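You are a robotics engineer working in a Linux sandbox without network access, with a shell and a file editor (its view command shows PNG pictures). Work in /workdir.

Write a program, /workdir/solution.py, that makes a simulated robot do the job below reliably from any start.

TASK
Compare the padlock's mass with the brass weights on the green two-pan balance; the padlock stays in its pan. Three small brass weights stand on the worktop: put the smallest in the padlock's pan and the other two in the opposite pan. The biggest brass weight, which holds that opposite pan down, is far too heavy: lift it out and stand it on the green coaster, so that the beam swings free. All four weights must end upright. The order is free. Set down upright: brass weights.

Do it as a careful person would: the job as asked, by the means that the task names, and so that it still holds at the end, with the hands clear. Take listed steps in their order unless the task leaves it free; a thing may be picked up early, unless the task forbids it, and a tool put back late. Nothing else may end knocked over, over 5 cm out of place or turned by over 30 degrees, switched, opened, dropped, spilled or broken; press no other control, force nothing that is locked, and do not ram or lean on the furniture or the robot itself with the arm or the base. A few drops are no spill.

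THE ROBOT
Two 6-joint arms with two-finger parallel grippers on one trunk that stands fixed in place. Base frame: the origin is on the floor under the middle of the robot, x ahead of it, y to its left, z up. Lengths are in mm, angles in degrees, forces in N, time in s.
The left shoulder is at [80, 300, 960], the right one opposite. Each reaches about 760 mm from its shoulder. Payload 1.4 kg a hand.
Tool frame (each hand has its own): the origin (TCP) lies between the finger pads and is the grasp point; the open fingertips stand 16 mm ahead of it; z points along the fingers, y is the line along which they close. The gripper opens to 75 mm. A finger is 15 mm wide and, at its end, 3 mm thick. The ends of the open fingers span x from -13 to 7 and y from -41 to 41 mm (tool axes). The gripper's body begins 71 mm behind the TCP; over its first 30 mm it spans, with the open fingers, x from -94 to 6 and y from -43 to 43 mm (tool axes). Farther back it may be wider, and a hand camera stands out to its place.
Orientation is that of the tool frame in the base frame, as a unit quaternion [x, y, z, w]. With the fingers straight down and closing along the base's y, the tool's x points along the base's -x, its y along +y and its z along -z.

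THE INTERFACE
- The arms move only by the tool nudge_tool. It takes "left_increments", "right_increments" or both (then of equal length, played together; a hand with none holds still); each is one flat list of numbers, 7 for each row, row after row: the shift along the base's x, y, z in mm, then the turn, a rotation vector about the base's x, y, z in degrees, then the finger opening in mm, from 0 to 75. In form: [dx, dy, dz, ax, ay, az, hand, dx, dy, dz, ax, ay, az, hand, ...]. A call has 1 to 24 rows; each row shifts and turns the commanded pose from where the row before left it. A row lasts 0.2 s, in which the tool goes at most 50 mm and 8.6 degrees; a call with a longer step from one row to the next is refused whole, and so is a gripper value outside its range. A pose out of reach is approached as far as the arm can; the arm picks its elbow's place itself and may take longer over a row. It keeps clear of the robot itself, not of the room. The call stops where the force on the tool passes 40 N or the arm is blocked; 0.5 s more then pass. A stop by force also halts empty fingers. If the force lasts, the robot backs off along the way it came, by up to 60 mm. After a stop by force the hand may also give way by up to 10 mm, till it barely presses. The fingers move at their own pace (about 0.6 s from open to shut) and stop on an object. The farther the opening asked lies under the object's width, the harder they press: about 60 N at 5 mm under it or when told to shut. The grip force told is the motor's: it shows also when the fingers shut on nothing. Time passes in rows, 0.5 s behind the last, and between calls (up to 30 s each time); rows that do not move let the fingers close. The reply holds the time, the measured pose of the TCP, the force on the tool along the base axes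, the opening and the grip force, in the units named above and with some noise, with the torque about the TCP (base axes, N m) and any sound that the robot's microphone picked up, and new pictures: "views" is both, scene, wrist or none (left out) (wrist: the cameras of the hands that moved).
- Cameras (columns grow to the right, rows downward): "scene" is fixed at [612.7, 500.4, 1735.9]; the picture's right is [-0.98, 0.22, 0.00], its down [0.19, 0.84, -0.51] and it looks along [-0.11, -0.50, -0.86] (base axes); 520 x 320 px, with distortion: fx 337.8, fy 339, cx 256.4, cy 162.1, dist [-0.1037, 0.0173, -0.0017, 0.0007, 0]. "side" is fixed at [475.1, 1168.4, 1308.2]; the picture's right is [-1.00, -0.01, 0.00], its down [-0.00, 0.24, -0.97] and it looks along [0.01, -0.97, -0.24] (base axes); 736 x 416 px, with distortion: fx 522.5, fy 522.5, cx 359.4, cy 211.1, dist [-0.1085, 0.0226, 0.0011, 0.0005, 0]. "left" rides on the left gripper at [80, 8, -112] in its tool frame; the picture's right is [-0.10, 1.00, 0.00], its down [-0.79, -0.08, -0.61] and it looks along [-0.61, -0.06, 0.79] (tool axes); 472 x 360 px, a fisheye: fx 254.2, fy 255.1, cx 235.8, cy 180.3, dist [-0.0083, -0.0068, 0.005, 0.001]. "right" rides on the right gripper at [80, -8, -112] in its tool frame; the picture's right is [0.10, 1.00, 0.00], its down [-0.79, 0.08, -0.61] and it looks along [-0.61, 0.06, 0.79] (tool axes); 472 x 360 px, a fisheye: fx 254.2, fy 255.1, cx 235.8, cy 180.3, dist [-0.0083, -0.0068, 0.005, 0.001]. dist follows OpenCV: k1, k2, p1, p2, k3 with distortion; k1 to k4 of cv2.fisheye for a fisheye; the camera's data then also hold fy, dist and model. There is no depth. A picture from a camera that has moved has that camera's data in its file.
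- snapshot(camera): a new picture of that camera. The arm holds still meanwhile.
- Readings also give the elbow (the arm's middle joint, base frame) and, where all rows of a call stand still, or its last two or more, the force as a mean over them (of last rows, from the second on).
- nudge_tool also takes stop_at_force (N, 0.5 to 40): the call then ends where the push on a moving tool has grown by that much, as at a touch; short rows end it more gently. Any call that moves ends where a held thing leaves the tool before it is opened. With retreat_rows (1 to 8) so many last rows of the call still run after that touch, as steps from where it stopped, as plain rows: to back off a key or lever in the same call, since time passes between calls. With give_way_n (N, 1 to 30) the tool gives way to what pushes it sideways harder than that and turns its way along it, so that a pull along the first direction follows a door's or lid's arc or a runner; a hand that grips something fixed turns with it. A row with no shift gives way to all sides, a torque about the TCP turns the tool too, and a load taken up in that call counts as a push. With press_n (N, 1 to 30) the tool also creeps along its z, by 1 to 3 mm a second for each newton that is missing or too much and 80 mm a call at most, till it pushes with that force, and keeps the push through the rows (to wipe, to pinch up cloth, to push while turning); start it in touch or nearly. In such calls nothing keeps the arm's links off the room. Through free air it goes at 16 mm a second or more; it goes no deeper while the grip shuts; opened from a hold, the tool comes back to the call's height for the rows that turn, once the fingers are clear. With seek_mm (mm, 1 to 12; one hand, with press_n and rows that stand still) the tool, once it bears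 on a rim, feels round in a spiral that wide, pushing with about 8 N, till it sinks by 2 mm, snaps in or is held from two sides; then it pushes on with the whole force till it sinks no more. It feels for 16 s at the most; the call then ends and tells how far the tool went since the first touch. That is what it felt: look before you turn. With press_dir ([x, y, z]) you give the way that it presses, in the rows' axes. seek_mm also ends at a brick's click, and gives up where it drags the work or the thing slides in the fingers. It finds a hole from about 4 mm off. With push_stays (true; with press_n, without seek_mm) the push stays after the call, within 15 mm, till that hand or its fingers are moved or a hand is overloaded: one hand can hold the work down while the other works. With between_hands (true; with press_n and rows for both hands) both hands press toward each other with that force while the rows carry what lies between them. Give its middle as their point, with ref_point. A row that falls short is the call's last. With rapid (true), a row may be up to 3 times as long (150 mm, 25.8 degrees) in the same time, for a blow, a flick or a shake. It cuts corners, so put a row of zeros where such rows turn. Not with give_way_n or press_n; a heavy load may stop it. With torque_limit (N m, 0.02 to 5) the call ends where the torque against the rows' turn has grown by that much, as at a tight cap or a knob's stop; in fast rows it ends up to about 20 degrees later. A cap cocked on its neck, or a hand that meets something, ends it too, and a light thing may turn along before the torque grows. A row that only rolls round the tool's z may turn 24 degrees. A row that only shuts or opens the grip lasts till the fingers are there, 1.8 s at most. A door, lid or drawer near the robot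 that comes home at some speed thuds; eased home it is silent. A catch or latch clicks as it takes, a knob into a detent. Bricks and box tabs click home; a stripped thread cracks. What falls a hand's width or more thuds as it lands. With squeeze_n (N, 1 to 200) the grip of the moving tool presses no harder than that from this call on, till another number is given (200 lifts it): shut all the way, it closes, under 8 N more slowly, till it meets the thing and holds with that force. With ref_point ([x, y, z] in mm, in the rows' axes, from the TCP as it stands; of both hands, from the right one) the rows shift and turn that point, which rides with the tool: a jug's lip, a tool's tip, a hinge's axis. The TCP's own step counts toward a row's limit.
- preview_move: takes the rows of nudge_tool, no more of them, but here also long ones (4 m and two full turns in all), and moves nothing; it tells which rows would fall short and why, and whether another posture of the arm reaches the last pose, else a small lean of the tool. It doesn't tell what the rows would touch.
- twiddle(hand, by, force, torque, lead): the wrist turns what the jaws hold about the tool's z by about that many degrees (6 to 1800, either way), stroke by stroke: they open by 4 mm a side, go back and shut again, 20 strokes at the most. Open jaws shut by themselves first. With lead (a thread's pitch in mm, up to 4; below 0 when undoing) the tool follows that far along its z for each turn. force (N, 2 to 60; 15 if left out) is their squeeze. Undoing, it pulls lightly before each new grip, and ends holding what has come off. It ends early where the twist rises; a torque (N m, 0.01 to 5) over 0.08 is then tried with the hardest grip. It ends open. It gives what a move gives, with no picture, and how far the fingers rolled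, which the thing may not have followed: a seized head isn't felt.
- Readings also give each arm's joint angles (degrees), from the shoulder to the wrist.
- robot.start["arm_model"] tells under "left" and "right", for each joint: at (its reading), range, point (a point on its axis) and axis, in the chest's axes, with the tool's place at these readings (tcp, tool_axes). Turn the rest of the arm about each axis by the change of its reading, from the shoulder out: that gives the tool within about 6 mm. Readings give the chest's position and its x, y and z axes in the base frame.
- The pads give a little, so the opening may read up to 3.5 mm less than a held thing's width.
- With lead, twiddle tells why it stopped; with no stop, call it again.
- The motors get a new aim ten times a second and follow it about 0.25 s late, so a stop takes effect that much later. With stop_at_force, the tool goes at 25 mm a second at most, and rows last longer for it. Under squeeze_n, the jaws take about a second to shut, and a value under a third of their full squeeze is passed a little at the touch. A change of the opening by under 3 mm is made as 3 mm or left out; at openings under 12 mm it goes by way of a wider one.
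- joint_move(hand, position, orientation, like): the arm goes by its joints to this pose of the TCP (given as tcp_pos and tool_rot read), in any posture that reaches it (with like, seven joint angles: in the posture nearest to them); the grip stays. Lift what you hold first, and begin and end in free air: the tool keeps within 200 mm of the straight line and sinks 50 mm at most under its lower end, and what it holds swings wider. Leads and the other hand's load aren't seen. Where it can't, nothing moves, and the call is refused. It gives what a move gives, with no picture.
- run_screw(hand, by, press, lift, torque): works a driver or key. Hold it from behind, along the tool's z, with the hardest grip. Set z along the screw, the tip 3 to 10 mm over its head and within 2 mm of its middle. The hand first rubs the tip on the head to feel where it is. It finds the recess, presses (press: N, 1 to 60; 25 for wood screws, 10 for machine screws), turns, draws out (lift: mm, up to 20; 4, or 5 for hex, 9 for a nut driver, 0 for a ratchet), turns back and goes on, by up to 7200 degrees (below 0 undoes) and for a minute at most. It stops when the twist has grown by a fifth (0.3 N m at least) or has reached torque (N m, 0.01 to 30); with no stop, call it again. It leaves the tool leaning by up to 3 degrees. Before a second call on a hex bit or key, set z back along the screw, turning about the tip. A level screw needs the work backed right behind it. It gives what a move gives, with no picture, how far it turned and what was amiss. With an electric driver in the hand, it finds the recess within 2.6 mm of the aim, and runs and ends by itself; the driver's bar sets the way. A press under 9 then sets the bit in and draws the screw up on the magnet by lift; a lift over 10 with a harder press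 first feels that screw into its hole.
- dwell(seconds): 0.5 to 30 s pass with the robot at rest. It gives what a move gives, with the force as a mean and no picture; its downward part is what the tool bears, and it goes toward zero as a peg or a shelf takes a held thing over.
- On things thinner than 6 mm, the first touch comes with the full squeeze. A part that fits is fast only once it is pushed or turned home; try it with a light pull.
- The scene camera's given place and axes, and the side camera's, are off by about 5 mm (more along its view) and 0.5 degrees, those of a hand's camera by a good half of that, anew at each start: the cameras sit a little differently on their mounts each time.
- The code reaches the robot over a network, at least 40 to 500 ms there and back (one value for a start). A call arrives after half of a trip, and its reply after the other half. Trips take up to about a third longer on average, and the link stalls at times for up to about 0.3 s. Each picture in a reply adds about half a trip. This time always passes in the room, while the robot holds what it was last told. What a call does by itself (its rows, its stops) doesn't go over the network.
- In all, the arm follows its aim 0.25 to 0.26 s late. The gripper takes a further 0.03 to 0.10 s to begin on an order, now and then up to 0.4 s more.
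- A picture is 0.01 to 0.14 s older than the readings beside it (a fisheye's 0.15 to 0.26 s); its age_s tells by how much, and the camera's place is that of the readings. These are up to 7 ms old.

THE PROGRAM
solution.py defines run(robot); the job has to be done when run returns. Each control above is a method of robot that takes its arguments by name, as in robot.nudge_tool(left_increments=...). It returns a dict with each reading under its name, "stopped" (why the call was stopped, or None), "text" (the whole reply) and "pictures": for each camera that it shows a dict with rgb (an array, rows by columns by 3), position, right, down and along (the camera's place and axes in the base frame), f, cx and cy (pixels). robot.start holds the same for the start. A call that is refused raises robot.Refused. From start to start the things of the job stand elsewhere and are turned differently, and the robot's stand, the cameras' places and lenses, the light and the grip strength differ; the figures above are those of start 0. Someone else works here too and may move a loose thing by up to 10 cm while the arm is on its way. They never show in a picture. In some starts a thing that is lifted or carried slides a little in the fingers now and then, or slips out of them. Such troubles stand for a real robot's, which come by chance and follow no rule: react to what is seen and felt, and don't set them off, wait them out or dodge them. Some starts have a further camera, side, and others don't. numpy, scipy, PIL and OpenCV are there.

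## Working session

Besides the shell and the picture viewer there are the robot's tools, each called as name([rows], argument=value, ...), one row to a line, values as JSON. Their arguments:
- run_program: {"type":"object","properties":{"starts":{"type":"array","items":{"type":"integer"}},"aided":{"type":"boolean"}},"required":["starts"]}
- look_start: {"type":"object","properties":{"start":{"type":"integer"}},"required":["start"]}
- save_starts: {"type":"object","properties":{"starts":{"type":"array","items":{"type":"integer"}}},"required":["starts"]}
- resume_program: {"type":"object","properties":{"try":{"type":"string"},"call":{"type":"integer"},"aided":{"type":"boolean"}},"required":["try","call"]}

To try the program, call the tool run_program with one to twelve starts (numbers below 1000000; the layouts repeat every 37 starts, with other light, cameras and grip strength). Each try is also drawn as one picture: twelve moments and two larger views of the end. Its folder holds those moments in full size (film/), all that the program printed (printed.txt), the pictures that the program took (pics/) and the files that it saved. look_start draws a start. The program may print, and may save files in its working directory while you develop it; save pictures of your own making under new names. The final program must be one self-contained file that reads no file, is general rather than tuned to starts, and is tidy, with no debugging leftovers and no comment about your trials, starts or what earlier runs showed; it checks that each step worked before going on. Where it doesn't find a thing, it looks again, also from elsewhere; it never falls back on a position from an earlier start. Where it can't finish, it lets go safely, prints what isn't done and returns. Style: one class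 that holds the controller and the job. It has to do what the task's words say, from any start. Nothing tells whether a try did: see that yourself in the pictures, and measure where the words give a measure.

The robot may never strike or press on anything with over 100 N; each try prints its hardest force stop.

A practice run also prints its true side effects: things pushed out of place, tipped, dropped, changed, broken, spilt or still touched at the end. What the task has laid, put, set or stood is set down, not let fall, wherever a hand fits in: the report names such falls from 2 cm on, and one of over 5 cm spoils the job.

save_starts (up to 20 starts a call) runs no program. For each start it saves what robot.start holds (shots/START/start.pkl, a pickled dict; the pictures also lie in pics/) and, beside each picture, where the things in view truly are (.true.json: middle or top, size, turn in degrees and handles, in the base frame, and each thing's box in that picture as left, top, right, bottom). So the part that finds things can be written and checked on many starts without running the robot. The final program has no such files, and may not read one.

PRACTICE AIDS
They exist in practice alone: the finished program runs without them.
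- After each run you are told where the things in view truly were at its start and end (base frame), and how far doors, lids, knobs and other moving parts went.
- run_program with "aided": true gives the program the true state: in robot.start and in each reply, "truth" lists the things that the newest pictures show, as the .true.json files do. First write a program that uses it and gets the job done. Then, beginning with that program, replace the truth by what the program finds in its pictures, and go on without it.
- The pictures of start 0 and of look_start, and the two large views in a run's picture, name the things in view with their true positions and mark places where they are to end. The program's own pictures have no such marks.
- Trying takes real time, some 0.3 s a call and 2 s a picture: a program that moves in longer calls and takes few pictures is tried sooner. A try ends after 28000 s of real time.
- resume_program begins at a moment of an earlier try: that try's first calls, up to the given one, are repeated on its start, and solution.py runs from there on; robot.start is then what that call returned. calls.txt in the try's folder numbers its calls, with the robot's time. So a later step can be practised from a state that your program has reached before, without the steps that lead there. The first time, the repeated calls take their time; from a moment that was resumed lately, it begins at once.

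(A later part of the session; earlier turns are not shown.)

run_program(starts=[425,426,427,428,429,430,431,432,433,434,435,436])

```text
start 425: the program ran to its end; ended at 381 s after 167 calls; force stops 0; side effects: none; picture: runs/043_start425/film.png
truly, at the start (base frame, mm): 20 g brass weight middle [533.0, 42.0, 909.0], turned -71.0 degrees; left balance pan top [680.0, 99.0, 1012.0], turned -90.0 degrees; 100 g brass weight middle [562.0, -119.0, 915.0], turned 116.0 degrees; right balance pan top [680.0, -99.0, 980.0], turned -90.0 degrees; 50 g brass weight middle [546.0, -181.0, 912.0], turned -106.0 degrees; 500 g brass weight middle [700.0, -99.0, 1006.0], turned 0.0 degrees; green coaster middle [549.0, 320.0, 902.0], turned -105.0 degrees; dishwasher start button middle [508.0, -212.0, 783.0], slid to -0.0 (shut 0.0, open 2.0); dishwasher power button middle [508.0, 126.0, 783.0], slid to -0.0 (shut 0.0, open 2.0); dishwasher program dial middle [499.0, 67.0, 789.0], turned to 0.0 degrees (shut 0.0, open 240.0); black patterned coffee saucer middle [713.0, 310.0, 908.0], turned 0.0 degrees; black patterned coffee cup middle [720.0, 313.0, 931.0], turned 19.0 degrees; right balance pan middle [680.0, -99.0, 982.0], turned to -9.0 degrees (shut -12.0, open 12.0); left balance pan middle [680.0, 99.0, 1013.0], turned to -9.0 degrees (shut -12.0, open 12.0); padlock middle [695.0, 96.0, 1019.0], turned 0.0 degrees; two-pan balance middle [680.0, 0.0, 967.0], turned -90.0 degrees
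truly, at the end (base frame, mm): 20 g brass weight middle [660.0, 104.0, 1005.0], turned -61.0 degrees; left balance pan top [680.0, 100.0, 996.0], turned -90.0 degrees; 100 g brass weight middle [695.0, -122.0, 1011.0], turned 126.0 degrees; right balance pan top [680.0, -100.0, 996.0], turned -90.0 degrees; 50 g brass weight middle [655.0, -106.0, 1008.0], turned -102.0 degrees; 500 g brass weight middle [548.0, 320.0, 931.0], turned 44.0 degrees; green coaster middle [549.0, 320.0, 902.0], turned -105.0 degrees; dishwasher start button middle [508.0, -212.0, 783.0], slid to -0.0 (shut 0.0, open 2.0); black patterned coffee cup middle [720.0, 313.0, 931.0], turned 19.0 degrees; black patterned coffee saucer middle [713.0, 310.0, 908.0], turned 0.0 degrees; dishwasher power button middle [508.0, 126.0, 783.0], slid to -0.0 (shut 0.0, open 2.0); right balance pan middle [680.0, -100.0, 997.0], turned to 0.1 degrees (shut -12.0, open 12.0); left balance pan middle [680.0, 100.0, 997.0], turned to 0.1 degrees (shut -12.0, open 12.0); dishwasher program dial middle [499.0, 67.0, 789.0], turned to 0.0 degrees (shut 0.0, open 240.0); padlock middle [695.0, 98.0, 1003.0], turned 0.0 degrees; water glass middle [730.0, 590.0, 963.0], turned 25.0 degrees
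truly, parts that move: dishwasher start button slides from 0 (shut) to 2 (open) mm: -0 at the start, -0 to -0 on the way, -0 at the end; dishwasher power button slides from 0 (shut) to 2 (open) mm: -0 at the start, -0 to -0 on the way, -0 at the end; dishwasher program dial turns from 0 (shut) to 240 (open) degrees: 0 at the start, 0 to 0 on the way, 0 at the end; right balance pan turns from -12 (shut) to 12 (open) degrees: -9 at the start, -9 to -9 on the way, -9 at the end; left balance pan turns from -12 (shut) to 12 (open) degrees: -9 at the start, -9 to -9 on the way, -9 at the end; balance beam turns from -9 (shut) to 9 (open) degrees: 9 at the start, -9 to 9 on the way, -0.1 at the end; coffee machine button slides from 0 (shut) to 3 (open) mm: -0 at the start, -0 to -0 on the way, -0 at the end; right balance pan turns from -12 (shut) to 12 (open) degrees: 9 at the start, 9 to 9 on the way, 9 at the end

start 426: the program ran to its end; ended at 299 s after 164 calls; force stops 0; side effects: none; picture: runs/043_start426/film.png
truly, at the start (base frame, mm): 20 g brass weight middle [573.0, 110.0, 909.0], turned -141.0 degrees; left balance pan top [680.0, 99.0, 1012.0], turned -90.0 degrees; 100 g brass weight middle [584.0, -290.0, 915.0], turned 121.0 degrees; right balance pan top [680.0, -99.0, 980.0], turned -90.0 degrees; 50 g brass weight middle [539.0, -128.0, 912.0], turned -40.0 degrees; 500 g brass weight middle [700.0, -99.0, 1006.0], turned 0.0 degrees; green coaster middle [579.0, 272.0, 902.0], turned 71.0 degrees; dishwasher start button middle [508.0, -212.0, 783.0], slid to -0.0 (shut 0.0, open 2.0); dishwasher power button middle [508.0, 126.0, 783.0], slid to -0.0 (shut 0.0, open 2.0); dishwasher program dial middle [499.0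, 67.0, 789.0], turned to -0.0 degrees (shut 0.0, open 240.0); black patterned coffee saucer middle [713.0, 310.0, 908.0], turned 0.0 degrees; black patterned coffee cup middle [720.0, 313.0, 931.0], turned 19.0 degrees; right balance pan middle [680.0, -99.0, 982.0], turned to -9.0 degrees (shut -12.0, open 12.0); left balance pan middle [680.0, 99.0, 1013.0], turned to -9.0 degrees (shut -12.0, open 12.0); padlock middle [695.0, 96.0, 1019.0], turned 0.0 degrees; two-pan balance middle [680.0, 0.0, 967.0], turned -90.0 degrees
truly, at the end (base frame, mm): 20 g brass weight middle [657.0, 108.0, 1005.0], turned -138.0 degrees; left balance pan top [680.0, 100.0, 996.0], turned -90.0 degrees; 100 g brass weight middle [692.0, -121.0, 1011.0], turned 135.0 degrees; right balance pan top [680.0, -100.0, 996.0], turned -90.0 degrees; 50 g brass weight middle [657.0, -106.0, 1008.0], turned -54.0 degrees; 500 g brass weight middle [580.0, 273.0, 931.0], turned 58.0 degrees; green coaster middle [579.0, 272.0, 902.0], turned 71.0 degrees; dishwasher start button middle [508.0, -212.0, 783.0], slid to -0.0 (shut 0.0, open 2.0); black patterned coffee cup middle [720.0, 313.0, 931.0], turned 19.0 degrees; black patterned coffee saucer middle [713.0, 310.0, 908.0], turned 0.0 degrees; dishwasher power button middle [508.0, 126.0, 783.0], slid to -0.0 (shut 0.0, open 2.0); left balance pan middle [680.0, 100.0, 997.0], turned to 0.0 degrees (shut -12.0, open 12.0); dishwasher program dial middle [499.0, 67.0, 789.0], turned to -0.0 degrees (shut 0.0, open 240.0); right balance pan middle [680.0, -100.0, 997.0], turned to 0.0 degrees (shut -12.0, open 12.0); padlock middle [695.0, 98.0, 1003.0], turned 0.0 degrees; water glass middle [730.0, 590.0, 963.0], turned 25.0 degrees
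truly, parts that move: dishwasher start button slides from 0 (shut) to 2 (open) mm: -0 at the start, -0 to -0 on the way, -0 at the end; dishwasher power button slides from 0 (shut) to 2 (open) mm: -0 at the start, -0 to -0 on the way, -0 at the end; dishwasher program dial turns from 0 (shut) to 240 (open) degrees: -0 at the start, -0 to -0 on the way, -0 at the end; right balance pan turns from -12 (shut) to 12 (open) degrees: -9 at the start, -9 to -9 on the way, -9 at the end; left balance pan turns from -12 (shut) to 12 (open) degrees: -9 at the start, -9 to -9 on the way, -9 at the end; balance beam turns from -9 (shut) to 9 (open) degrees: 9 at the start, -9 to 9 on the way, -0 at the end; coffee machine button slides from 0 (shut) to 3 (open) mm: -0 at the start, -0 to -0 on the way, -0 at the end; right balance pan turns from -12 (shut) to 12 (open) degrees: 9 at the start, 9 to 9 on the way, 9 at the end

start 427: the program ran to its end; ended at 351 s after 173 calls; force stops 0; side effects: none; picture: runs/043_start427/film.png
truly, at the start (base frame, mm): 20 g brass weight middle [564.0, 86.0, 909.0], turned 132.0 degrees; left balance pan top [680.0, 99.0, 1012.0], turned -90.0 degrees; 100 g brass weight middle [618.0, -214.0, 915.0], turned 64.0 degrees; right balance pan top [680.0, -99.0, 980.0], turned -90.0 degrees; 50 g brass weight middle [583.0, -65.0, 912.0], turned -105.0 degrees; 500 g brass weight middle [700.0, -99.0, 1006.0], turned 0.0 degrees; green coaster middle [574.0, 300.0, 902.0], turned 143.0 degrees; dishwasher start button middle [508.0, -212.0, 783.0], slid to -0.0 (shut 0.0, open 2.0); dishwasher power button middle [508.0, 126.0, 783.0], slid to -0.0 (shut 0.0, open 2.0); dishwasher program dial middle [499.0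, 67.0, 789.0], turned to -0.0 degrees (shut 0.0, open 240.0); black patterned coffee saucer middle [713.0, 310.0, 908.0], turned 0.0 degrees; black patterned coffee cup middle [720.0, 313.0, 931.0], turned 19.0 degrees; right balance pan middle [680.0, -99.0, 982.0], turned to -9.0 degrees (shut -12.0, open 12.0); left balance pan middle [680.0, 99.0, 1013.0], turned to -9.0 degrees (shut -12.0, open 12.0); padlock middle [695.0, 96.0, 1019.0], turned 0.0 degrees; two-pan balance middle [680.0, 0.0, 967.0], turned -90.0 degrees
truly, at the end (base frame, mm): 20 g brass weight middle [657.0, 108.0, 1005.0], turned 137.0 degrees; left balance pan top [680.0, 100.0, 996.0], turned -90.0 degrees; 100 g brass weight middle [692.0, -121.0, 1011.0], turned 62.0 degrees; right balance pan top [680.0, -100.0, 996.0], turned -90.0 degrees; 50 g brass weight middle [656.0, -107.0, 1008.0], turned -100.0 degrees; 500 g brass weight middle [575.0, 301.0, 931.0], turned 60.0 degrees; green coaster middle [574.0, 300.0, 902.0], turned 143.0 degrees; dishwasher start button middle [508.0, -212.0, 783.0], slid to -0.0 (shut 0.0, open 2.0); black patterned coffee cup middle [720.0, 313.0, 931.0], turned 19.0 degrees; black patterned coffee saucer middle [713.0, 310.0, 908.0], turned 0.0 degrees; dishwasher power button middle [508.0, 126.0, 783.0], slid to -0.0 (shut 0.0, open 2.0); left balance pan middle [680.0, 100.0, 997.0], turned to -0.1 degrees (shut -12.0, open 12.0); dishwasher program dial middle [499.0, 67.0, 789.0], turned to -0.0 degrees (shut 0.0, open 240.0); right balance pan middle [680.0, -100.0, 997.0], turned to -0.1 degrees (shut -12.0, open 12.0); padlock middle [695.0, 98.0, 1004.0], turned 0.0 degrees; water glass middle [730.0, 590.0, 963.0], turned 25.0 degrees
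truly, parts that move: dishwasher start button slides from 0 (shut) to 2 (open) mm: -0 at the start, -0 to -0 on the way, -0 at the end; dishwasher power button slides from 0 (shut) to 2 (open) mm: -0 at the start, -0 to -0 on the way, -0 at the end; dishwasher program dial turns from 0 (shut) to 240 (open) degrees: -0 at the start, -0 to -0 on the way, -0 at the end; right balance pan turns from -12 (shut) to 12 (open) degrees: -9 at the start, -9 to -9 on the way, -9 at the end; left balance pan turns from -12 (shut) to 12 (open) degrees: -9 at the start, -9 to -9 on the way, -9 at the end; balance beam turns from -9 (shut) to 9 (open) degrees: 9 at the start, -9 to 9 on the way, 0.1 at the end; coffee machine button slides from 0 (shut) to 3 (open) mm: -0 at the start, -0 to -0 on the way, -0 at the end; right balance pan turns from -12 (shut) to 12 (open) degrees: 9 at the start, 9 to 9 on the way, 9 at the end

start 428: the program ran to its end; ended at 343 s after 179 calls; force stops 0; side effects: none; picture: runs/043_start428/film.png
truly, at the start (base frame, mm): 20 g brass weight middle [595.0, 181.0, 909.0], turned -66.0 degrees; left balance pan top [680.0, 99.0, 1012.0], turned -90.0 degrees; 100 g brass weight middle [662.0, -245.0, 915.0], turned 81.0 degrees; right balance pan top [680.0, -99.0, 980.0], turned -90.0 degrees; 50 g brass weight middle [549.0, -116.0, 912.0], turned 86.0 degrees; 500 g brass weight middle [700.0, -99.0, 1006.0], turned 0.0 degrees; green coaster middle [579.0, 305.0, 902.0], turned 98.0 degrees; dishwasher start button middle [508.0, -212.0, 783.0], slid to -0.0 (shut 0.0, open 2.0); dishwasher power button middle [508.0, 126.0, 783.0], slid to -0.0 (shut 0.0, open 2.0); dishwasher program dial middle [499.0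, 67.0, 789.0], turned to -0.0 degrees (shut 0.0, open 240.0); black patterned coffee saucer middle [713.0, 310.0, 908.0], turned 0.0 degrees; black patterned coffee cup middle [720.0, 313.0, 931.0], turned 19.0 degrees; right balance pan middle [680.0, -99.0, 982.0], turned to -9.0 degrees (shut -12.0, open 12.0); left balance pan middle [680.0, 99.0, 1013.0], turned to -9.0 degrees (shut -12.0, open 12.0); padlock middle [695.0, 96.0, 1019.0], turned 0.0 degrees; two-pan balance middle [680.0, 0.0, 967.0], turned -90.0 degrees
truly, at the end (base frame, mm): 20 g brass weight middle [654.0, 105.0, 1005.0], turned -70.0 degrees; left balance pan top [680.0, 100.0, 996.0], turned -90.0 degrees; 100 g brass weight middle [694.0, -123.0, 1011.0], turned 90.0 degrees; right balance pan top [680.0, -100.0, 996.0], turned -90.0 degrees; 50 g brass weight middle [654.0, -103.0, 1008.0], turned 72.0 degrees; 500 g brass weight middle [581.0, 307.0, 931.0], turned 60.0 degrees; green coaster middle [579.0, 305.0, 902.0], turned 98.0 degrees; dishwasher start button middle [508.0, -212.0, 783.0], slid to -0.0 (shut 0.0, open 2.0); black patterned coffee cup middle [720.0, 313.0, 931.0], turned 19.0 degrees; black patterned coffee saucer middle [713.0, 310.0, 908.0], turned 0.0 degrees; dishwasher power button middle [508.0, 126.0, 783.0], slid to -0.0 (shut 0.0, open 2.0); left balance pan middle [680.0, 100.0, 997.0], turned to 0.0 degrees (shut -12.0, open 12.0); right balance pan middle [680.0, -100.0, 997.0], turned to 0.0 degrees (shut -12.0, open 12.0); dishwasher program dial middle [499.0, 67.0, 789.0], turned to -0.0 degrees (shut 0.0, open 240.0); padlock middle [695.0, 98.0, 1003.0], turned 0.0 degrees; water glass middle [730.0, 590.0, 963.0], turned 25.0 degrees
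truly, parts that move: dishwasher start button slides from 0 (shut) to 2 (open) mm: -0 at the start, -0 to -0 on the way, -0 at the end; dishwasher power button slides from 0 (shut) to 2 (open) mm: -0 at the start, -0 to -0 on the way, -0 at the end; dishwasher program dial turns from 0 (shut) to 240 (open) degrees: -0 at the start, -0 to -0 on the way, -0 at the end; right balance pan turns from -12 (shut) to 12 (open) degrees: -9 at the start, -9 to -9 on the way, -9 at the end; left balance pan turns from -12 (shut) to 12 (open) degrees: -9 at the start, -9 to -9 on the way, -9 at the end; balance beam turns from -9 (shut) to 9 (open) degrees: 9 at the start, -9 to 9 on the way, -0 at the end; coffee machine button slides from 0 (shut) to 3 (open) mm: -0 at the start, -0 to -0 on the way, -0 at the end; right balance pan turns from -12 (shut) to 12 (open) degrees: 9 at the start, 9 to 9 on the way, 9 at the end

start 429: the program ran to its end; ended at 356 s after 179 calls; force stops 0; side effects: none; picture: runs/043_start429/film.png
truly, at the start (base frame, mm): 20 g brass weight middle [605.0, 72.0, 909.0], turned -107.0 degrees; left balance pan top [680.0, 99.0, 1012.0], turned -90.0 degrees; 100 g brass weight middle [690.0, -229.0, 915.0], turned -157.0 degrees; right balance pan top [680.0, -99.0, 980.0], turned -90.0 degrees; 50 g brass weight middle [599.0, -22.0, 912.0], turned -75.0 degrees; 500 g brass weight middle [700.0, -99.0, 1006.0], turned 0.0 degrees; green coaster middle [564.0, 242.0, 902.0], turned -83.0 degrees; dishwasher start button middle [508.0, -212.0, 783.0], slid to -0.0 (shut 0.0, open 2.0); dishwasher power button middle [508.0, 126.0, 783.0], slid to -0.0 (shut 0.0, open 2.0); dishwasher program dial middle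 [499.0, 67.0, 789.0], turned to -0.0 degrees (shut 0.0, open 240.0); black patterned coffee saucer middle [713.0, 310.0, 908.0], turned 0.0 degrees; black patterned coffee cup middle [720.0, 313.0, 931.0], turned 19.0 degrees; right balance pan middle [680.0, -99.0, 982.0], turned to -9.0 degrees (shut -12.0, open 12.0); left balance pan middle [680.0, 99.0, 1013.0], turned to -9.0 degrees (shut -12.0, open 12.0); padlock middle [695.0, 96.0, 1019.0], turned 0.0 degrees; two-pan balance middle [680.0, 0.0, 967.0], turned -90.0 degrees
truly, at the end (base frame, mm): 20 g brass weight middle [658.0, 107.0, 1005.0], turned -133.0 degrees; left balance pan top [680.0, 100.0, 996.0], turned -90.0 degrees; 100 g brass weight middle [694.0, -119.0, 1011.0], turned -151.0 degrees; right balance pan top [680.0, -100.0, 996.0], turned -90.0 degrees; 50 g brass weight middle [655.0, -107.0, 1008.0], turned -86.0 degrees; 500 g brass weight middle [564.0, 244.0, 931.0], turned 50.0 degrees; green coaster middle [564.0, 242.0, 902.0], turned -83.0 degrees; dishwasher start button middle [508.0, -212.0, 783.0], slid to -0.0 (shut 0.0, open 2.0); black patterned coffee cup middle [720.0, 313.0, 931.0], turned 19.0 degrees; black patterned coffee saucer middle [713.0, 310.0, 908.0], turned 0.0 degrees; dishwasher power button middle [508.0, 126.0, 783.0], slid to -0.0 (shut 0.0, open 2.0); right balance pan middle [680.0, -100.0, 997.0], turned to -0.1 degrees (shut -12.0, open 12.0); left balance pan middle [680.0, 100.0, 997.0], turned to -0.1 degrees (shut -12.0, open 12.0); dishwasher program dial middle [499.0, 67.0, 789.0], turned to -0.0 degrees (shut 0.0, open 240.0); padlock middle [695.0, 98.0, 1004.0], turned 0.0 degrees; water glass middle [730.0, 590.0, 963.0], turned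 25.0 degrees
truly, parts that move: dishwasher start button slides from 0 (shut) to 2 (open) mm: -0 at the start, -0 to -0 on the way, -0 at the end; dishwasher power button slides from 0 (shut) to 2 (open) mm: -0 at the start, -0 to -0 on the way, -0 at the end; dishwasher program dial turns from 0 (shut) to 240 (open) degrees: -0 at the start, -0 to -0 on the way, -0 at the end; right balance pan turns from -12 (shut) to 12 (open) degrees: -9 at the start, -9 to -9 on the way, -9 at the end; left balance pan turns from -12 (shut) to 12 (open) degrees: -9 at the start, -9 to -9 on the way, -9 at the end; balance beam turns from -9 (shut) to 9 (open) degrees: 9 at the start, -9 to 9 on the way, 0.1 at the end; coffee machine button slides from 0 (shut) to 3 (open) mm: -0 at the start, -0 to -0 on the way, -0 at the end; right balance pan turns from -12 (shut) to 12 (open) degrees: 9 at the start, 9 to 9 on the way, 9 at the end

start 430: the program ran to its end; ended at 341 s after 170 calls; force stops 0; side effects: none; picture: runs/043_start430/film.png
truly, at the start (base frame, mm): 20 g brass weight middle [499.0, 91.0, 909.0], turned -48.0 degrees; left balance pan top [680.0, 99.0, 1012.0], turned -90.0 degrees; 100 g brass weight middle [650.0, -204.0, 915.0], turned -108.0 degrees; right balance pan top [680.0, -99.0, 980.0], turned -90.0 degrees; 50 g brass weight middle [592.0, -23.0, 912.0], turned -87.0 degrees; 500 g brass weight middle [700.0, -99.0, 1006.0], turned 0.0 degrees; green coaster middle [547.0, 291.0, 902.0], turned 129.0 degrees; dishwasher start button middle [508.0, -212.0, 783.0], slid to -0.0 (shut 0.0, open 2.0); dishwasher power button middle [508.0, 126.0, 783.0], slid to -0.0 (shut 0.0, open 2.0); dishwasher program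 dial middle [499.0, 67.0, 789.0], turned to -0.0 degrees (shut 0.0, open 240.0); black patterned coffee saucer middle [713.0, 310.0, 908.0], turned 0.0 degrees; black patterned coffee cup middle [720.0, 313.0, 931.0], turned 19.0 degrees; right balance pan middle [680.0, -99.0, 982.0], turned to -9.0 degrees (shut -12.0, open 12.0); left balance pan middle [680.0, 99.0, 1013.0], turned to -9.0 degrees (shut -12.0, open 12.0); padlock middle [695.0, 96.0, 1019.0], turned 0.0 degrees; two-pan balance middle [680.0, 0.0, 967.0], turned -90.0 degrees
truly, at the end (base frame, mm): 20 g brass weight middle [657.0, 106.0, 1005.0], turned -26.0 degrees; left balance pan top [680.0, 100.0, 996.0], turned -90.0 degrees; 100 g brass weight middle [695.0, -120.0, 1011.0], turned -144.0 degrees; right balance pan top [680.0, -100.0, 996.0], turned -90.0 degrees; 50 g brass weight middle [657.0, -109.0, 1008.0], turned -97.0 degrees; 500 g brass weight middle [549.0, 293.0, 931.0], turned 57.0 degrees; green coaster middle [547.0, 291.0, 902.0], turned 129.0 degrees; dishwasher start button middle [508.0, -212.0, 783.0], slid to -0.0 (shut 0.0, open 2.0); black patterned coffee cup middle [720.0, 313.0, 931.0], turned 19.0 degrees; black patterned coffee saucer middle [713.0, 310.0, 908.0], turned 0.0 degrees; dishwasher power button middle [508.0, 126.0, 783.0], slid to -0.0 (shut 0.0, open 2.0); right balance pan middle [680.0, -100.0, 997.0], turned to -0.1 degrees (shut -12.0, open 12.0); left balance pan middle [680.0, 100.0, 997.0], turned to -0.1 degrees (shut -12.0, open 12.0); dishwasher program dial middle [499.0, 67.0, 789.0], turned to -0.0 degrees (shut 0.0, open 240.0); padlock middle [695.0, 98.0, 1004.0], turned 0.0 degrees; water glass middle [730.0, 590.0, 963.0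], turned 25.0 degrees
truly, parts that move: dishwasher start button slides from 0 (shut) to 2 (open) mm: -0 at the start, -0 to -0 on the way, -0 at the end; dishwasher power button slides from 0 (shut) to 2 (open) mm: -0 at the start, -0 to -0 on the way, -0 at the end; dishwasher program dial turns from 0 (shut) to 240 (open) degrees: -0 at the start, -0 to -0 on the way, -0 at the end; right balance pan turns from -12 (shut) to 12 (open) degrees: -9 at the start, -9 to -9 on the way, -9 at the end; left balance pan turns from -12 (shut) to 12 (open) degrees: -9 at the start, -9 to -9 on the way, -9 at the end; balance beam turns from -9 (shut) to 9 (open) degrees: 9 at the start, -9 to 9 on the way, 0.1 at the end; coffee machine button slides from 0 (shut) to 3 (open) mm: -0 at the start, -0 to -0 on the way, -0 at the end; right balance pan turns from -12 (shut) to 12 (open) degrees: 9 at the start, 9 to 9 on the way, 9 at the end

start 431: the program ran to its end; ended at 305 s after 161 calls; force stops 0; side effects: weight tipped; weight was dropped, not set down; 50 g brass weight was let fall 8 cm into its place; picture: runs/043_start431/film.png
truly, at the start (base frame, mm): 20 g brass weight middle [534.0, 121.0, 909.0], turned -66.0 degrees; left balance pan top [680.0, 99.0, 1012.0], turned -90.0 degrees; 100 g brass weight middle [527.0, -108.0, 915.0], turned 8.0 degrees; right balance pan top [680.0, -99.0, 980.0], turned -90.0 degrees; 50 g brass weight middle [661.0, -170.0, 912.0], turned 70.0 degrees; 500 g brass weight middle [700.0, -99.0, 1006.0], turned 0.0 degrees; green coaster middle [544.0, 248.0, 902.0], turned -107.0 degrees; dishwasher start button middle [508.0, -212.0, 783.0], slid to -0.0 (shut 0.0, open 2.0); dishwasher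 power button middle [508.0, 126.0, 783.0], slid to -0.0 (shut 0.0, open 2.0); dishwasher program dial middle [499.0, 67.0, 789.0], turned to 0.0 degrees (shut 0.0, open 240.0); black patterned coffee saucer middle [713.0, 310.0, 908.0], turned 0.0 degrees; black patterned coffee cup middle [720.0, 313.0, 931.0], turned 19.0 degrees; right balance pan middle [680.0, -99.0, 982.0], turned to -9.0 degrees (shut -12.0, open 12.0); left balance pan middle [680.0, 99.0, 1013.0], turned to -9.0 degrees (shut -12.0, open 12.0); padlock middle [695.0, 96.0, 1019.0], turned 0.0 degrees; two-pan balance middle [680.0, 0.0, 967.0], turned -90.0 degrees
truly, at the end (base frame, mm): 20 g brass weight middle [657.0, 109.0, 989.0], turned -62.0 degrees; left balance pan top [680.0, 99.0, 980.0], turned -90.0 degrees; 100 g brass weight middle [698.0, -119.0, 1027.0], turned -1.0 degrees; right balance pan top [682.0, -98.0, 1012.0], turned -90.0 degrees; 50 g brass weight middle [639.0, -181.0, 910.0], turned -147.0 degrees; 500 g brass weight middle [547.0, 256.0, 931.0], turned 22.0 degrees; green coaster middle [544.0, 248.0, 902.0], turned -107.0 degrees; dishwasher start button middle [508.0, -212.0, 783.0], slid to -0.0 (shut 0.0, open 2.0); black patterned coffee cup middle [720.0, 313.0, 931.0], turned 19.0 degrees; black patterned coffee saucer middle [713.0, 310.0, 908.0], turned 0.0 degrees; dishwasher power button middle [508.0, 126.0, 783.0], slid to -0.0 (shut 0.0, open 2.0); right balance pan middle [682.0, -98.0, 1013.0], turned to 9.0 degrees (shut -12.0, open 12.0); dishwasher program dial middle [499.0, 67.0, 789.0], turned to 0.0 degrees (shut 0.0, open 240.0); left balance pan middle [680.0, 99.0, 982.0], turned to 9.0 degrees (shut -12.0, open 12.0); padlock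 middle [695.0, 97.0, 988.0], turned 0.0 degrees; water glass middle [730.0, 590.0, 963.0], turned 25.0 degrees
truly, parts that move: dishwasher start button slides from 0 (shut) to 2 (open) mm: -0 at the start, -0 to -0 on the way, -0 at the end; dishwasher power button slides from 0 (shut) to 2 (open) mm: -0 at the start, -0 to -0 on the way, -0 at the end; dishwasher program dial turns from 0 (shut) to 240 (open) degrees: 0 at the start, 0 to 0 on the way, 0 at the end; right balance pan turns from -12 (shut) to 12 (open) degrees: -9 at the start, -9 to -9 on the way, -9 at the end; left balance pan turns from -12 (shut) to 12 (open) degrees: -9 at the start, -9 to -9 on the way, -9 at the end; balance beam turns from -9 (shut) to 9 (open) degrees: 9 at the start, -9 to 9 on the way, -9 at the end; coffee machine button slides from 0 (shut) to 3 (open) mm: -0 at the start, -0 to -0 on the way, -0 at the end; right balance pan turns from -12 (shut) to 12 (open) degrees: 9 at the start, 9 to 9 on the way, 9 at the end
Trouble: the 50 g weight slipped out.
Trouble: neither hand can pick up the fallen 50 g weight.
Trouble: neither hand can pick up the fallen 50 g weight.
Trouble: neither hand can pick up the fallen 50 g weight.
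Trouble: neither hand can pick up the fallen 50 g weight.
Trouble: neither hand can pick up the fallen 50 g weight.
Trouble: neither hand can pick up the fallen 50 g weight.
Trouble: neither hand can pick up the fallen 50 g weight.
Trouble: neither hand can pick up the fallen 50 g weight.
Trouble: neither hand can pick up the fallen 50 g weight.
Trouble: neither hand can pick up the fallen 50 g weight.
Trouble: neither hand can pick up the fallen 50 g weight.
Not done: the 50 g weight is not seen standing in its place.

start 432: the program ran to its end; ended at 292 s after 140 calls; force stops 0; side effects: none; picture: runs/043_start432/film.png
truly, at the start (base frame, mm): 20 g brass weight middle [529.0, 47.0, 909.0], turned -77.0 degrees; left balance pan top [680.0, 99.0, 1012.0], turned -90.0 degrees; 100 g brass weight middle [520.0, -149.0, 915.0], turned 100.0 degrees; right balance pan top [680.0, -99.0, 980.0], turned -90.0 degrees; 50 g brass weight middle [527.0, -95.0, 912.0], turned -45.0 degrees; 500 g brass weight middle [700.0, -99.0, 1006.0], turned 0.0 degrees; green coaster middle [540.0, 203.0, 902.0], turned 160.0 degrees; dishwasher start button middle [508.0, -212.0, 783.0], slid to -0.0 (shut 0.0, open 2.0); dishwasher power button middle [508.0, 126.0, 783.0], slid to -0.0 (shut 0.0, open 2.0); dishwasher program dial middle [499.0, 67.0, 789.0], turned to 0.0 degrees (shut 0.0, open 240.0); black patterned coffee saucer middle [713.0, 310.0, 908.0], turned 0.0 degrees; black patterned coffee cup middle [720.0, 313.0, 931.0], turned 19.0 degrees; right balance pan middle [680.0, -99.0, 982.0], turned to -9.0 degrees (shut -12.0, open 12.0); left balance pan middle [680.0, 99.0, 1013.0], turned to -9.0 degrees (shut -12.0,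 open 12.0); padlock middle [695.0, 96.0, 1019.0], turned 0.0 degrees; two-pan balance middle [680.0, 0.0, 967.0], turned -90.0 degrees
truly, at the end (base frame, mm): 20 g brass weight middle [659.0, 106.0, 1005.0], turned -53.0 degrees; left balance pan top [680.0, 100.0, 996.0], turned -90.0 degrees; 100 g brass weight middle [694.0, -120.0, 1011.0], turned 96.0 degrees; right balance pan top [680.0, -100.0, 996.0], turned -90.0 degrees; 50 g brass weight middle [657.0, -107.0, 1008.0], turned -54.0 degrees; 500 g brass weight middle [538.0, 203.0, 931.0], turned 25.0 degrees; green coaster middle [540.0, 203.0, 902.0], turned 160.0 degrees; dishwasher start button middle [508.0, -212.0, 783.0], slid to -0.0 (shut 0.0, open 2.0); black patterned coffee cup middle [720.0, 313.0, 931.0], turned 19.0 degrees; black patterned coffee saucer middle [713.0, 310.0, 908.0], turned 0.0 degrees; dishwasher power button middle [508.0, 126.0, 783.0], slid to -0.0 (shut 0.0, open 2.0); left balance pan middle [680.0, 100.0, 997.0], turned to -0.1 degrees (shut -12.0, open 12.0); dishwasher program dial middle [499.0, 67.0, 789.0], turned to 0.0 degrees (shut 0.0, open 240.0); right balance pan middle [680.0, -100.0, 997.0], turned to -0.1 degrees (shut -12.0, open 12.0); padlock middle [695.0, 98.0, 1004.0], turned 0.0 degrees; water glass middle [730.0, 590.0, 963.0], turned 25.0 degrees
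truly, parts that move: dishwasher start button slides from 0 (shut) to 2 (open) mm: -0 at the start, -0 to -0 on the way, -0 at the end; dishwasher power button slides from 0 (shut) to 2 (open) mm: -0 at the start, -0 to -0 on the way, -0 at the end; dishwasher program dial turns from 0 (shut) to 240 (open) degrees: 0 at the start, 0 to 0 on the way, 0 at the end; right balance pan turns from -12 (shut) to 12 (open) degrees: -9 at the start, -9 to -9 on the way, -9 at the end; left balance pan turns from -12 (shut) to 12 (open) degrees: -9 at the start, -9 to -9 on the way, -9 at the end; balance beam turns from -9 (shut) to 9 (open) degrees: 9 at the start, -9 to 9 on the way, 0.1 at the end; coffee machine button slides from 0 (shut) to 3 (open) mm: -0 at the start, -0 to -0 on the way, -0 at the end; right balance pan turns from -12 (shut) to 12 (open) degrees: 9 at the start, 9 to 9 on the way, 9 at the end

start 433: the program ran to its end; ended at 286 s after 155 calls; force stops 0; side effects: none; picture: runs/043_start433/film.png
truly, at the start (base frame, mm): 20 g brass weight middle [561.0, 33.0, 909.0], turned -143.0 degrees; left balance pan top [680.0, 99.0, 1012.0], turned -90.0 degrees; 100 g brass weight middle [511.0, -183.0, 915.0], turned 18.0 degrees; right balance pan top [680.0, -99.0, 980.0], turned -90.0 degrees; 50 g brass weight middle [560.0, -159.0, 912.0], turned -114.0 degrees; 500 g brass weight middle [700.0, -99.0, 1006.0], turned 0.0 degrees; green coaster middle [554.0, 178.0, 902.0], turned -85.0 degrees; dishwasher start button middle [508.0, -212.0, 783.0], slid to -0.0 (shut 0.0, open 2.0); dishwasher power button middle [508.0, 126.0, 783.0], slid to -0.0 (shut 0.0, open 2.0); dishwasher program dial middle [499.0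, 67.0, 789.0], turned to 0.0 degrees (shut 0.0, open 240.0); black patterned coffee saucer middle [713.0, 310.0, 908.0], turned 0.0 degrees; black patterned coffee cup middle [720.0, 313.0, 931.0], turned 19.0 degrees; right balance pan middle [680.0, -99.0, 982.0], turned to -9.0 degrees (shut -12.0, open 12.0); left balance pan middle [680.0, 99.0, 1013.0], turned to -9.0 degrees (shut -12.0, open 12.0); padlock middle [695.0, 96.0, 1019.0], turned 0.0 degrees; two-pan balance middle [680.0, 0.0, 967.0], turned -90.0 degrees
truly, at the end (base frame, mm): 20 g brass weight middle [659.0, 107.0, 1005.0], turned -132.0 degrees; left balance pan top [680.0, 100.0, 996.0], turned -90.0 degrees; 100 g brass weight middle [696.0, -120.0, 1011.0], turned 28.0 degrees; right balance pan top [680.0, -100.0, 996.0], turned -90.0 degrees; 50 g brass weight middle [656.0, -107.0, 1008.0], turned -112.0 degrees; 500 g brass weight middle [554.0, 178.0, 931.0], turned 27.0 degrees; green coaster middle [554.0, 178.0, 902.0], turned -85.0 degrees; dishwasher start button middle [508.0, -212.0, 783.0], slid to -0.0 (shut 0.0, open 2.0); black patterned coffee cup middle [720.0, 313.0, 931.0], turned 19.0 degrees; black patterned coffee saucer middle [713.0, 310.0, 908.0], turned 0.0 degrees; dishwasher power button middle [508.0, 126.0, 783.0], slid to -0.0 (shut 0.0, open 2.0); right balance pan middle [680.0, -100.0, 997.0], turned to -0.0 degrees (shut -12.0, open 12.0); left balance pan middle [680.0, 100.0, 997.0], turned to -0.0 degrees (shut -12.0, open 12.0); dishwasher program dial middle [499.0, 67.0, 789.0], turned to 0.0 degrees (shut 0.0, open 240.0); padlock middle [695.0, 98.0, 1004.0], turned 0.0 degrees; water glass middle [730.0, 590.0, 963.0], turned 25.0 degrees
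truly, parts that move: dishwasher start button slides from 0 (shut) to 2 (open) mm: -0 at the start, -0 to -0 on the way, -0 at the end; dishwasher power button slides from 0 (shut) to 2 (open) mm: -0 at the start, -0 to -0 on the way, -0 at the end; dishwasher program dial turns from 0 (shut) to 240 (open) degrees: 0 at the start, 0 to 0 on the way, 0 at the end; right balance pan turns from -12 (shut) to 12 (open) degrees: -9 at the start, -9 to -9 on the way, -9 at the end; left balance pan turns from -12 (shut) to 12 (open) degrees: -9 at the start, -9 to -9 on the way, -9 at the end; balance beam turns from -9 (shut) to 9 (open) degrees: 9 at the start, -9 to 9 on the way, 0 at the end; coffee machine button slides from 0 (shut) to 3 (open) mm: -0 at the start, -0 to -0 on the way, -0 at the end; right balance pan turns from -12 (shut) to 12 (open) degrees: 9 at the start, 9 to 9 on the way, 9 at the end
Trouble: the 100 g weight is not where it was.

start 434: the program ran to its end; ended at 271 s after 130 calls; force stops 0; side effects: none; picture: runs/043_start434/film.png
truly, at the start (base frame, mm): 20 g brass weight middle [517.0, 73.0, 909.0], turned 141.0 degrees; left balance pan top [680.0, 49.0, 1012.0], turned -90.0 degrees; 100 g brass weight middle [639.0, -272.0, 915.0], turned -44.0 degrees; right balance pan top [680.0, -149.0, 980.0], turned -90.0 degrees; 50 g brass weight middle [547.0, -124.0, 912.0], turned 48.0 degrees; 500 g brass weight middle [700.0, -149.0, 1006.0], turned 0.0 degrees; green coaster middle [554.0, 194.0, 902.0], turned 146.0 degrees; dishwasher start button middle [508.0, -262.0, 783.0], slid to -0.0 (shut 0.0, open 2.0); dishwasher power button middle [508.0, 76.0, 783.0], slid to -0.0 (shut 0.0,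 open 2.0); black patterned coffee saucer middle [713.0, 260.0, 908.0], turned 0.0 degrees; dishwasher program dial middle [499.0, 17.0, 789.0], turned to -0.0 degrees (shut 0.0, open 240.0); black patterned coffee cup middle [720.0, 263.0, 931.0], turned 19.0 degrees; right balance pan middle [680.0, -149.0, 982.0], turned to -9.0 degrees (shut -12.0, open 12.0); two-pan balance middle [680.0, -50.0, 967.0], turned -90.0 degrees; balance beam middle [680.0, -50.0, 965.0], turned to 9.0 degrees (shut -9.0, open 9.0); corner drawer middle [717.0, 492.0, 765.0], slid to 0.0 (shut 0.0, open 379.0)
truly, at the end (base frame, mm): 20 g brass weight middle [656.0, 54.0, 1005.0], turned 157.0 degrees; left balance pan top [680.0, 50.0, 996.0], turned -90.0 degrees; 100 g brass weight middle [672.0, -129.0, 1011.0], turned -29.0 degrees; right balance pan top [680.0, -150.0, 996.0], turned -90.0 degrees; 50 g brass weight middle [664.0, -173.0, 1008.0], turned 39.0 degrees; 500 g brass weight middle [553.0, 195.0, 931.0], turned 25.0 degrees; green coaster middle [554.0, 194.0, 902.0], turned 146.0 degrees; dishwasher start button middle [508.0, -262.0, 783.0], slid to -0.0 (shut 0.0, open 2.0); black patterned coffee cup middle [720.0, 263.0, 931.0], turned 19.0 degrees; right balance pan middle [680.0, -150.0, 997.0], turned to -0.0 degrees (shut -12.0, open 12.0); black patterned coffee saucer middle [713.0, 260.0, 908.0], turned 0.0 degrees; dishwasher power button middle [508.0, 76.0, 783.0], slid to -0.0 (shut 0.0, open 2.0); water glass middle [730.0, 540.0, 963.0], turned 25.0 degrees; left balance pan middle [680.0, 50.0, 997.0], turned to -0.0 degrees (shut -12.0, open 12.0); balance beam middle [680.0, -50.0, 965.0], turned to 0.0 degrees (shut -9.0, open 9.0); dishwasher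 program dial middle [499.0, 17.0, 789.0], turned to -0.0 degrees (shut 0.0, open 240.0)
truly, parts that move: dishwasher start button slides from 0 (shut) to 2 (open) mm: -0 at the start, -0 to -0 on the way, -0 at the end; dishwasher power button slides from 0 (shut) to 2 (open) mm: -0 at the start, -0 to -0 on the way, -0 at the end; dishwasher program dial turns from 0 (shut) to 240 (open) degrees: -0 at the start, -0 to -0 on the way, -0 at the end; right balance pan turns from -12 (shut) to 12 (open) degrees: -9 at the start, -9 to -9 on the way, -9 at the end; balance beam turns from -9 (shut) to 9 (open) degrees: 9 at the start, -9 to 9 on the way, 0 at the end; corner drawer slides from 0 (shut) to 379 (open) mm: 0 at the start, 0 to 0 on the way, 0 at the end; left balance pan turns from -12 (shut) to 12 (open) degrees: -9 at the start, -9 to -9 on the way, -9 at the end; coffee machine button slides from 0 (shut) to 3 (open) mm: -0 at the start, -0 to -0 on the way, -0 at the end

start 435: the program ran to its end; ended at 350 s after 176 calls; force stops 0; side effects: none; picture: runs/043_start435/film.png
truly, at the start (base frame, mm): 20 g brass weight middle [601.0, -10.0, 909.0], turned -178.0 degrees; left balance pan top [680.0, 49.0, 1012.0], turned -90.0 degrees; 100 g brass weight middle [535.0, -186.0, 915.0], turned 104.0 degrees; right balance pan top [680.0, -149.0, 980.0], turned -90.0 degrees; 50 g brass weight middle [602.0, -139.0, 912.0], turned -137.0 degrees; 500 g brass weight middle [700.0, -149.0, 1006.0], turned 0.0 degrees; green coaster middle [588.0, 188.0, 902.0], turned 85.0 degrees; dishwasher start button middle [508.0, -262.0, 783.0], slid to -0.0 (shut 0.0, open 2.0); dishwasher power button middle [508.0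, 76.0, 783.0], slid to -0.0 (shut 0.0, open 2.0); dishwasher program dial middle [499.0, 17.0, 789.0], turned to -0.0 degrees (shut 0.0, open 240.0); black patterned coffee saucer middle [713.0, 260.0, 908.0], turned 0.0 degrees; black patterned coffee cup middle [720.0, 263.0, 931.0], turned 19.0 degrees; right balance pan middle [680.0, -149.0, 982.0], turned to -9.0 degrees (shut -12.0, open 12.0); two-pan balance middle [680.0, -50.0, 967.0], turned -90.0 degrees; balance beam middle [680.0, -50.0, 965.0], turned to 9.0 degrees (shut -9.0, open 9.0); corner drawer middle [717.0, 492.0, 765.0], slid to 0.0 (shut 0.0, open 379.0)
truly, at the end (base frame, mm): 20 g brass weight middle [657.0, 56.0, 1005.0], turned -168.0 degrees; left balance pan top [680.0, 50.0, 996.0], turned -90.0 degrees; 100 g brass weight middle [694.0, -171.0, 1011.0], turned 102.0 degrees; right balance pan top [680.0, -150.0, 996.0], turned -90.0 degrees; 50 g brass weight middle [656.0, -157.0, 1008.0], turned -119.0 degrees; 500 g brass weight middle [589.0, 190.0, 931.0], turned 48.0 degrees; green coaster middle [588.0, 188.0, 902.0], turned 85.0 degrees; dishwasher start button middle [508.0, -262.0, 783.0], slid to -0.0 (shut 0.0, open 2.0); right balance pan middle [680.0, -150.0, 997.0], turned to -0.0 degrees (shut -12.0, open 12.0); black patterned coffee cup middle [720.0, 263.0, 931.0], turned 19.0 degrees; black patterned coffee saucer middle [713.0, 260.0, 908.0], turned 0.0 degrees; dishwasher power button middle [508.0, 76.0, 783.0], slid to -0.0 (shut 0.0, open 2.0); water glass middle [730.0, 540.0, 963.0], turned 25.0 degrees; left balance pan middle [680.0, 50.0, 997.0], turned to -0.0 degrees (shut -12.0, open 12.0); balance beam middle [680.0, -50.0, 965.0], turned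 to 0.0 degrees (shut -9.0, open 9.0); dishwasher program dial middle [499.0, 17.0, 789.0], turned to -0.0 degrees (shut 0.0, open 240.0)
truly, parts that move: dishwasher start button slides from 0 (shut) to 2 (open) mm: -0 at the start, -0 to -0 on the way, -0 at the end; dishwasher power button slides from 0 (shut) to 2 (open) mm: -0 at the start, -0 to -0 on the way, -0 at the end; dishwasher program dial turns from 0 (shut) to 240 (open) degrees: -0 at the start, -0 to -0 on the way, -0 at the end; right balance pan turns from -12 (shut) to 12 (open) degrees: -9 at the start, -9 to -9 on the way, -9 at the end; balance beam turns from -9 (shut) to 9 (open) degrees: 9 at the start, -9 to 9 on the way, 0 at the end; corner drawer slides from 0 (shut) to 379 (open) mm: 0 at the start, 0 to 0 on the way, 0 at the end; left balance pan turns from -12 (shut) to 12 (open) degrees: -9 at the start, -9 to -9 on the way, -9 at the end; coffee machine button slides from 0 (shut) to 3 (open) mm: -0 at the start, -0 to -0 on the way, -0 at the end
Trouble: the 500 g weight is not where it was.

start 436: the program ran to its end; ended at 257 s after 138 calls; force stops 0; side effects: none; picture: runs/043_start436/film.png
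truly, at the start (base frame, mm): 20 g brass weight middle [564.0, -119.0, 909.0], turned 17.0 degrees; left balance pan top [680.0, 49.0, 1012.0], turned -90.0 degrees; 100 g brass weight middle [524.0, -255.0, 915.0], turned -48.0 degrees; right balance pan top [680.0, -149.0, 980.0], turned -90.0 degrees; 50 g brass weight middle [521.0, -188.0, 912.0], turned -3.0 degrees; 500 g brass weight middle [700.0, -149.0, 1006.0], turned 0.0 degrees; green coaster middle [563.0, 206.0, 902.0], turned -19.0 degrees; dishwasher start button middle [508.0, -262.0, 783.0], slid to -0.0 (shut 0.0, open 2.0); dishwasher power button middle [508.0, 76.0, 783.0], slid to -0.0 (shut 0.0, open 2.0); black patterned coffee saucer middle [713.0, 260.0, 908.0], turned 0.0 degrees; dishwasher program dial middle [499.0, 17.0, 789.0], turned to 0.0 degrees (shut 0.0, open 240.0); black patterned coffee cup middle [720.0, 263.0, 931.0], turned 19.0 degrees; right balance pan middle [680.0, -149.0, 982.0], turned to -9.0 degrees (shut -12.0, open 12.0); two-pan balance middle [680.0, -50.0, 967.0], turned -90.0 degrees; balance beam middle [680.0, -50.0, 965.0], turned to 9.0 degrees (shut -9.0, open 9.0); corner drawer middle [717.0, 492.0, 765.0], slid to 0.0 (shut 0.0, open 379.0)
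truly, at the end (base frame, mm): 20 g brass weight middle [656.0, 57.0, 1005.0], turned 34.0 degrees; left balance pan top [680.0, 50.0, 996.0], turned -90.0 degrees; 100 g brass weight middle [692.0, -170.0, 1011.0], turned -35.0 degrees; right balance pan top [680.0, -150.0, 996.0], turned -90.0 degrees; 50 g brass weight middle [655.0, -155.0, 1008.0], turned -3.0 degrees; 500 g brass weight middle [556.0, 210.0, 931.0], turned 19.0 degrees; green coaster middle [563.0, 206.0, 902.0], turned -19.0 degrees; dishwasher start button middle [508.0, -262.0, 783.0], slid to -0.0 (shut 0.0, open 2.0); black patterned coffee cup middle [720.0, 263.0, 931.0], turned 19.0 degrees; right balance pan middle [680.0, -150.0, 997.0], turned to -0.0 degrees (shut -12.0, open 12.0); black patterned coffee saucer middle [713.0, 260.0, 908.0], turned 0.0 degrees; dishwasher power button middle [508.0, 76.0, 783.0], slid to -0.0 (shut 0.0, open 2.0); water glass middle [730.0, 540.0, 963.0], turned 25.0 degrees; left balance pan middle [680.0, 50.0, 997.0], turned to -0.0 degrees (shut -12.0, open 12.0); balance beam middle [680.0, -50.0, 965.0], turned to 0.0 degrees (shut -9.0, open 9.0); dishwasher program dial middle [499.0, 17.0, 789.0], turned to 0.0 degrees (shut 0.0, open 240.0)
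truly, parts that move: dishwasher start button slides from 0 (shut) to 2 (open) mm: -0 at the start, -0 to -0 on the way, -0 at the end; dishwasher power button slides from 0 (shut) to 2 (open) mm: -0 at the start, -0 to -0 on the way, -0 at the end; dishwasher program dial turns from 0 (shut) to 240 (open) degrees: 0 at the start, 0 to 0 on the way, 0 at the end; right balance pan turns from -12 (shut) to 12 (open) degrees: -9 at the start, -9 to -9 on the way, -9 at the end; balance beam turns from -9 (shut) to 9 (open) degrees: 9 at the start, -9 to 9 on the way, 0 at the end; corner drawer slides from 0 (shut) to 379 (open) mm: 0 at the start, 0 to 0 on the way, 0 at the end; left balance pan turns from -12 (shut) to 12 (open) degrees: -9 at the start, -9 to -9 on the way, -9 at the end; coffee machine button slides from 0 (shut) to 3 (open) mm: -0 at the start, -0 to -0 on the way, -0 at the end
```

```bash
cd /workdir && md5sum solution.py src.py && ls runs/043_start431 && cat runs/043_start431/printed.txt | head -3 && tail -45 runs/043_start431/calls.txt | cut -c1-200
```

```text
e5a277e03aa9d1fbf890f4c6831cb19c  solution.py
e5a277e03aa9d1fbf890f4c6831cb19c  src.py
calls.txt
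film
film.png
pics
printed.txt
solution.py
Trouble: the 50 g weight slipped out.
Trouble: neither hand can pick up the fallen 50 g weight.
Trouble: neither hand can pick up the fallen 50 g weight.
117 224.3 s nudge_tool
118 225.2 s nudge_tool
119 227.9 s nudge_tool
120 228.8 s nudge_tool
121 230.9 s nudge_tool
122 231.8 s nudge_tool
123 233.9 s nudge_tool
124 234.8 s nudge_tool
125 236.1 s nudge_tool
126 237.4 s nudge_tool
127 238.6 s nudge_tool
128 239.8 s nudge_tool
129 240.7 s nudge_tool
130 242.0 s nudge_tool
131 243.3 s nudge_tool
132 244.5 s nudge_tool
133 245.8 s nudge_tool
134 246.6 s nudge_tool
135 248.0 s nudge_tool
136 249.2 s nudge_tool
137 250.5 s nudge_tool
138 251.7 s nudge_tool
139 252.6 s nudge_tool
140 253.9 s nudge_tool
141 255.7 s nudge_tool
142 257.2 s nudge_tool
143 260.0 s nudge_tool
144 260.9 s nudge_tool
145 264.2 s nudge_tool
146 268.3 s nudge_tool
147 271.8 s nudge_tool
148 272.6 s nudge_tool
149 275.5 s nudge_tool
150 276.3 s nudge_tool
151 279.7 s nudge_tool
152 283.2 s nudge_tool
153 284.0 s nudge_tool
154 287.0 s nudge_tool
155 287.9 s nudge_tool
156 290.5 s nudge_tool
157 293.1 s nudge_tool
158 294.0 s nudge_tool
159 298.2 s nudge_tool
160 299.1 s nudge_tool
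161 304.5 s nudge_tool
```

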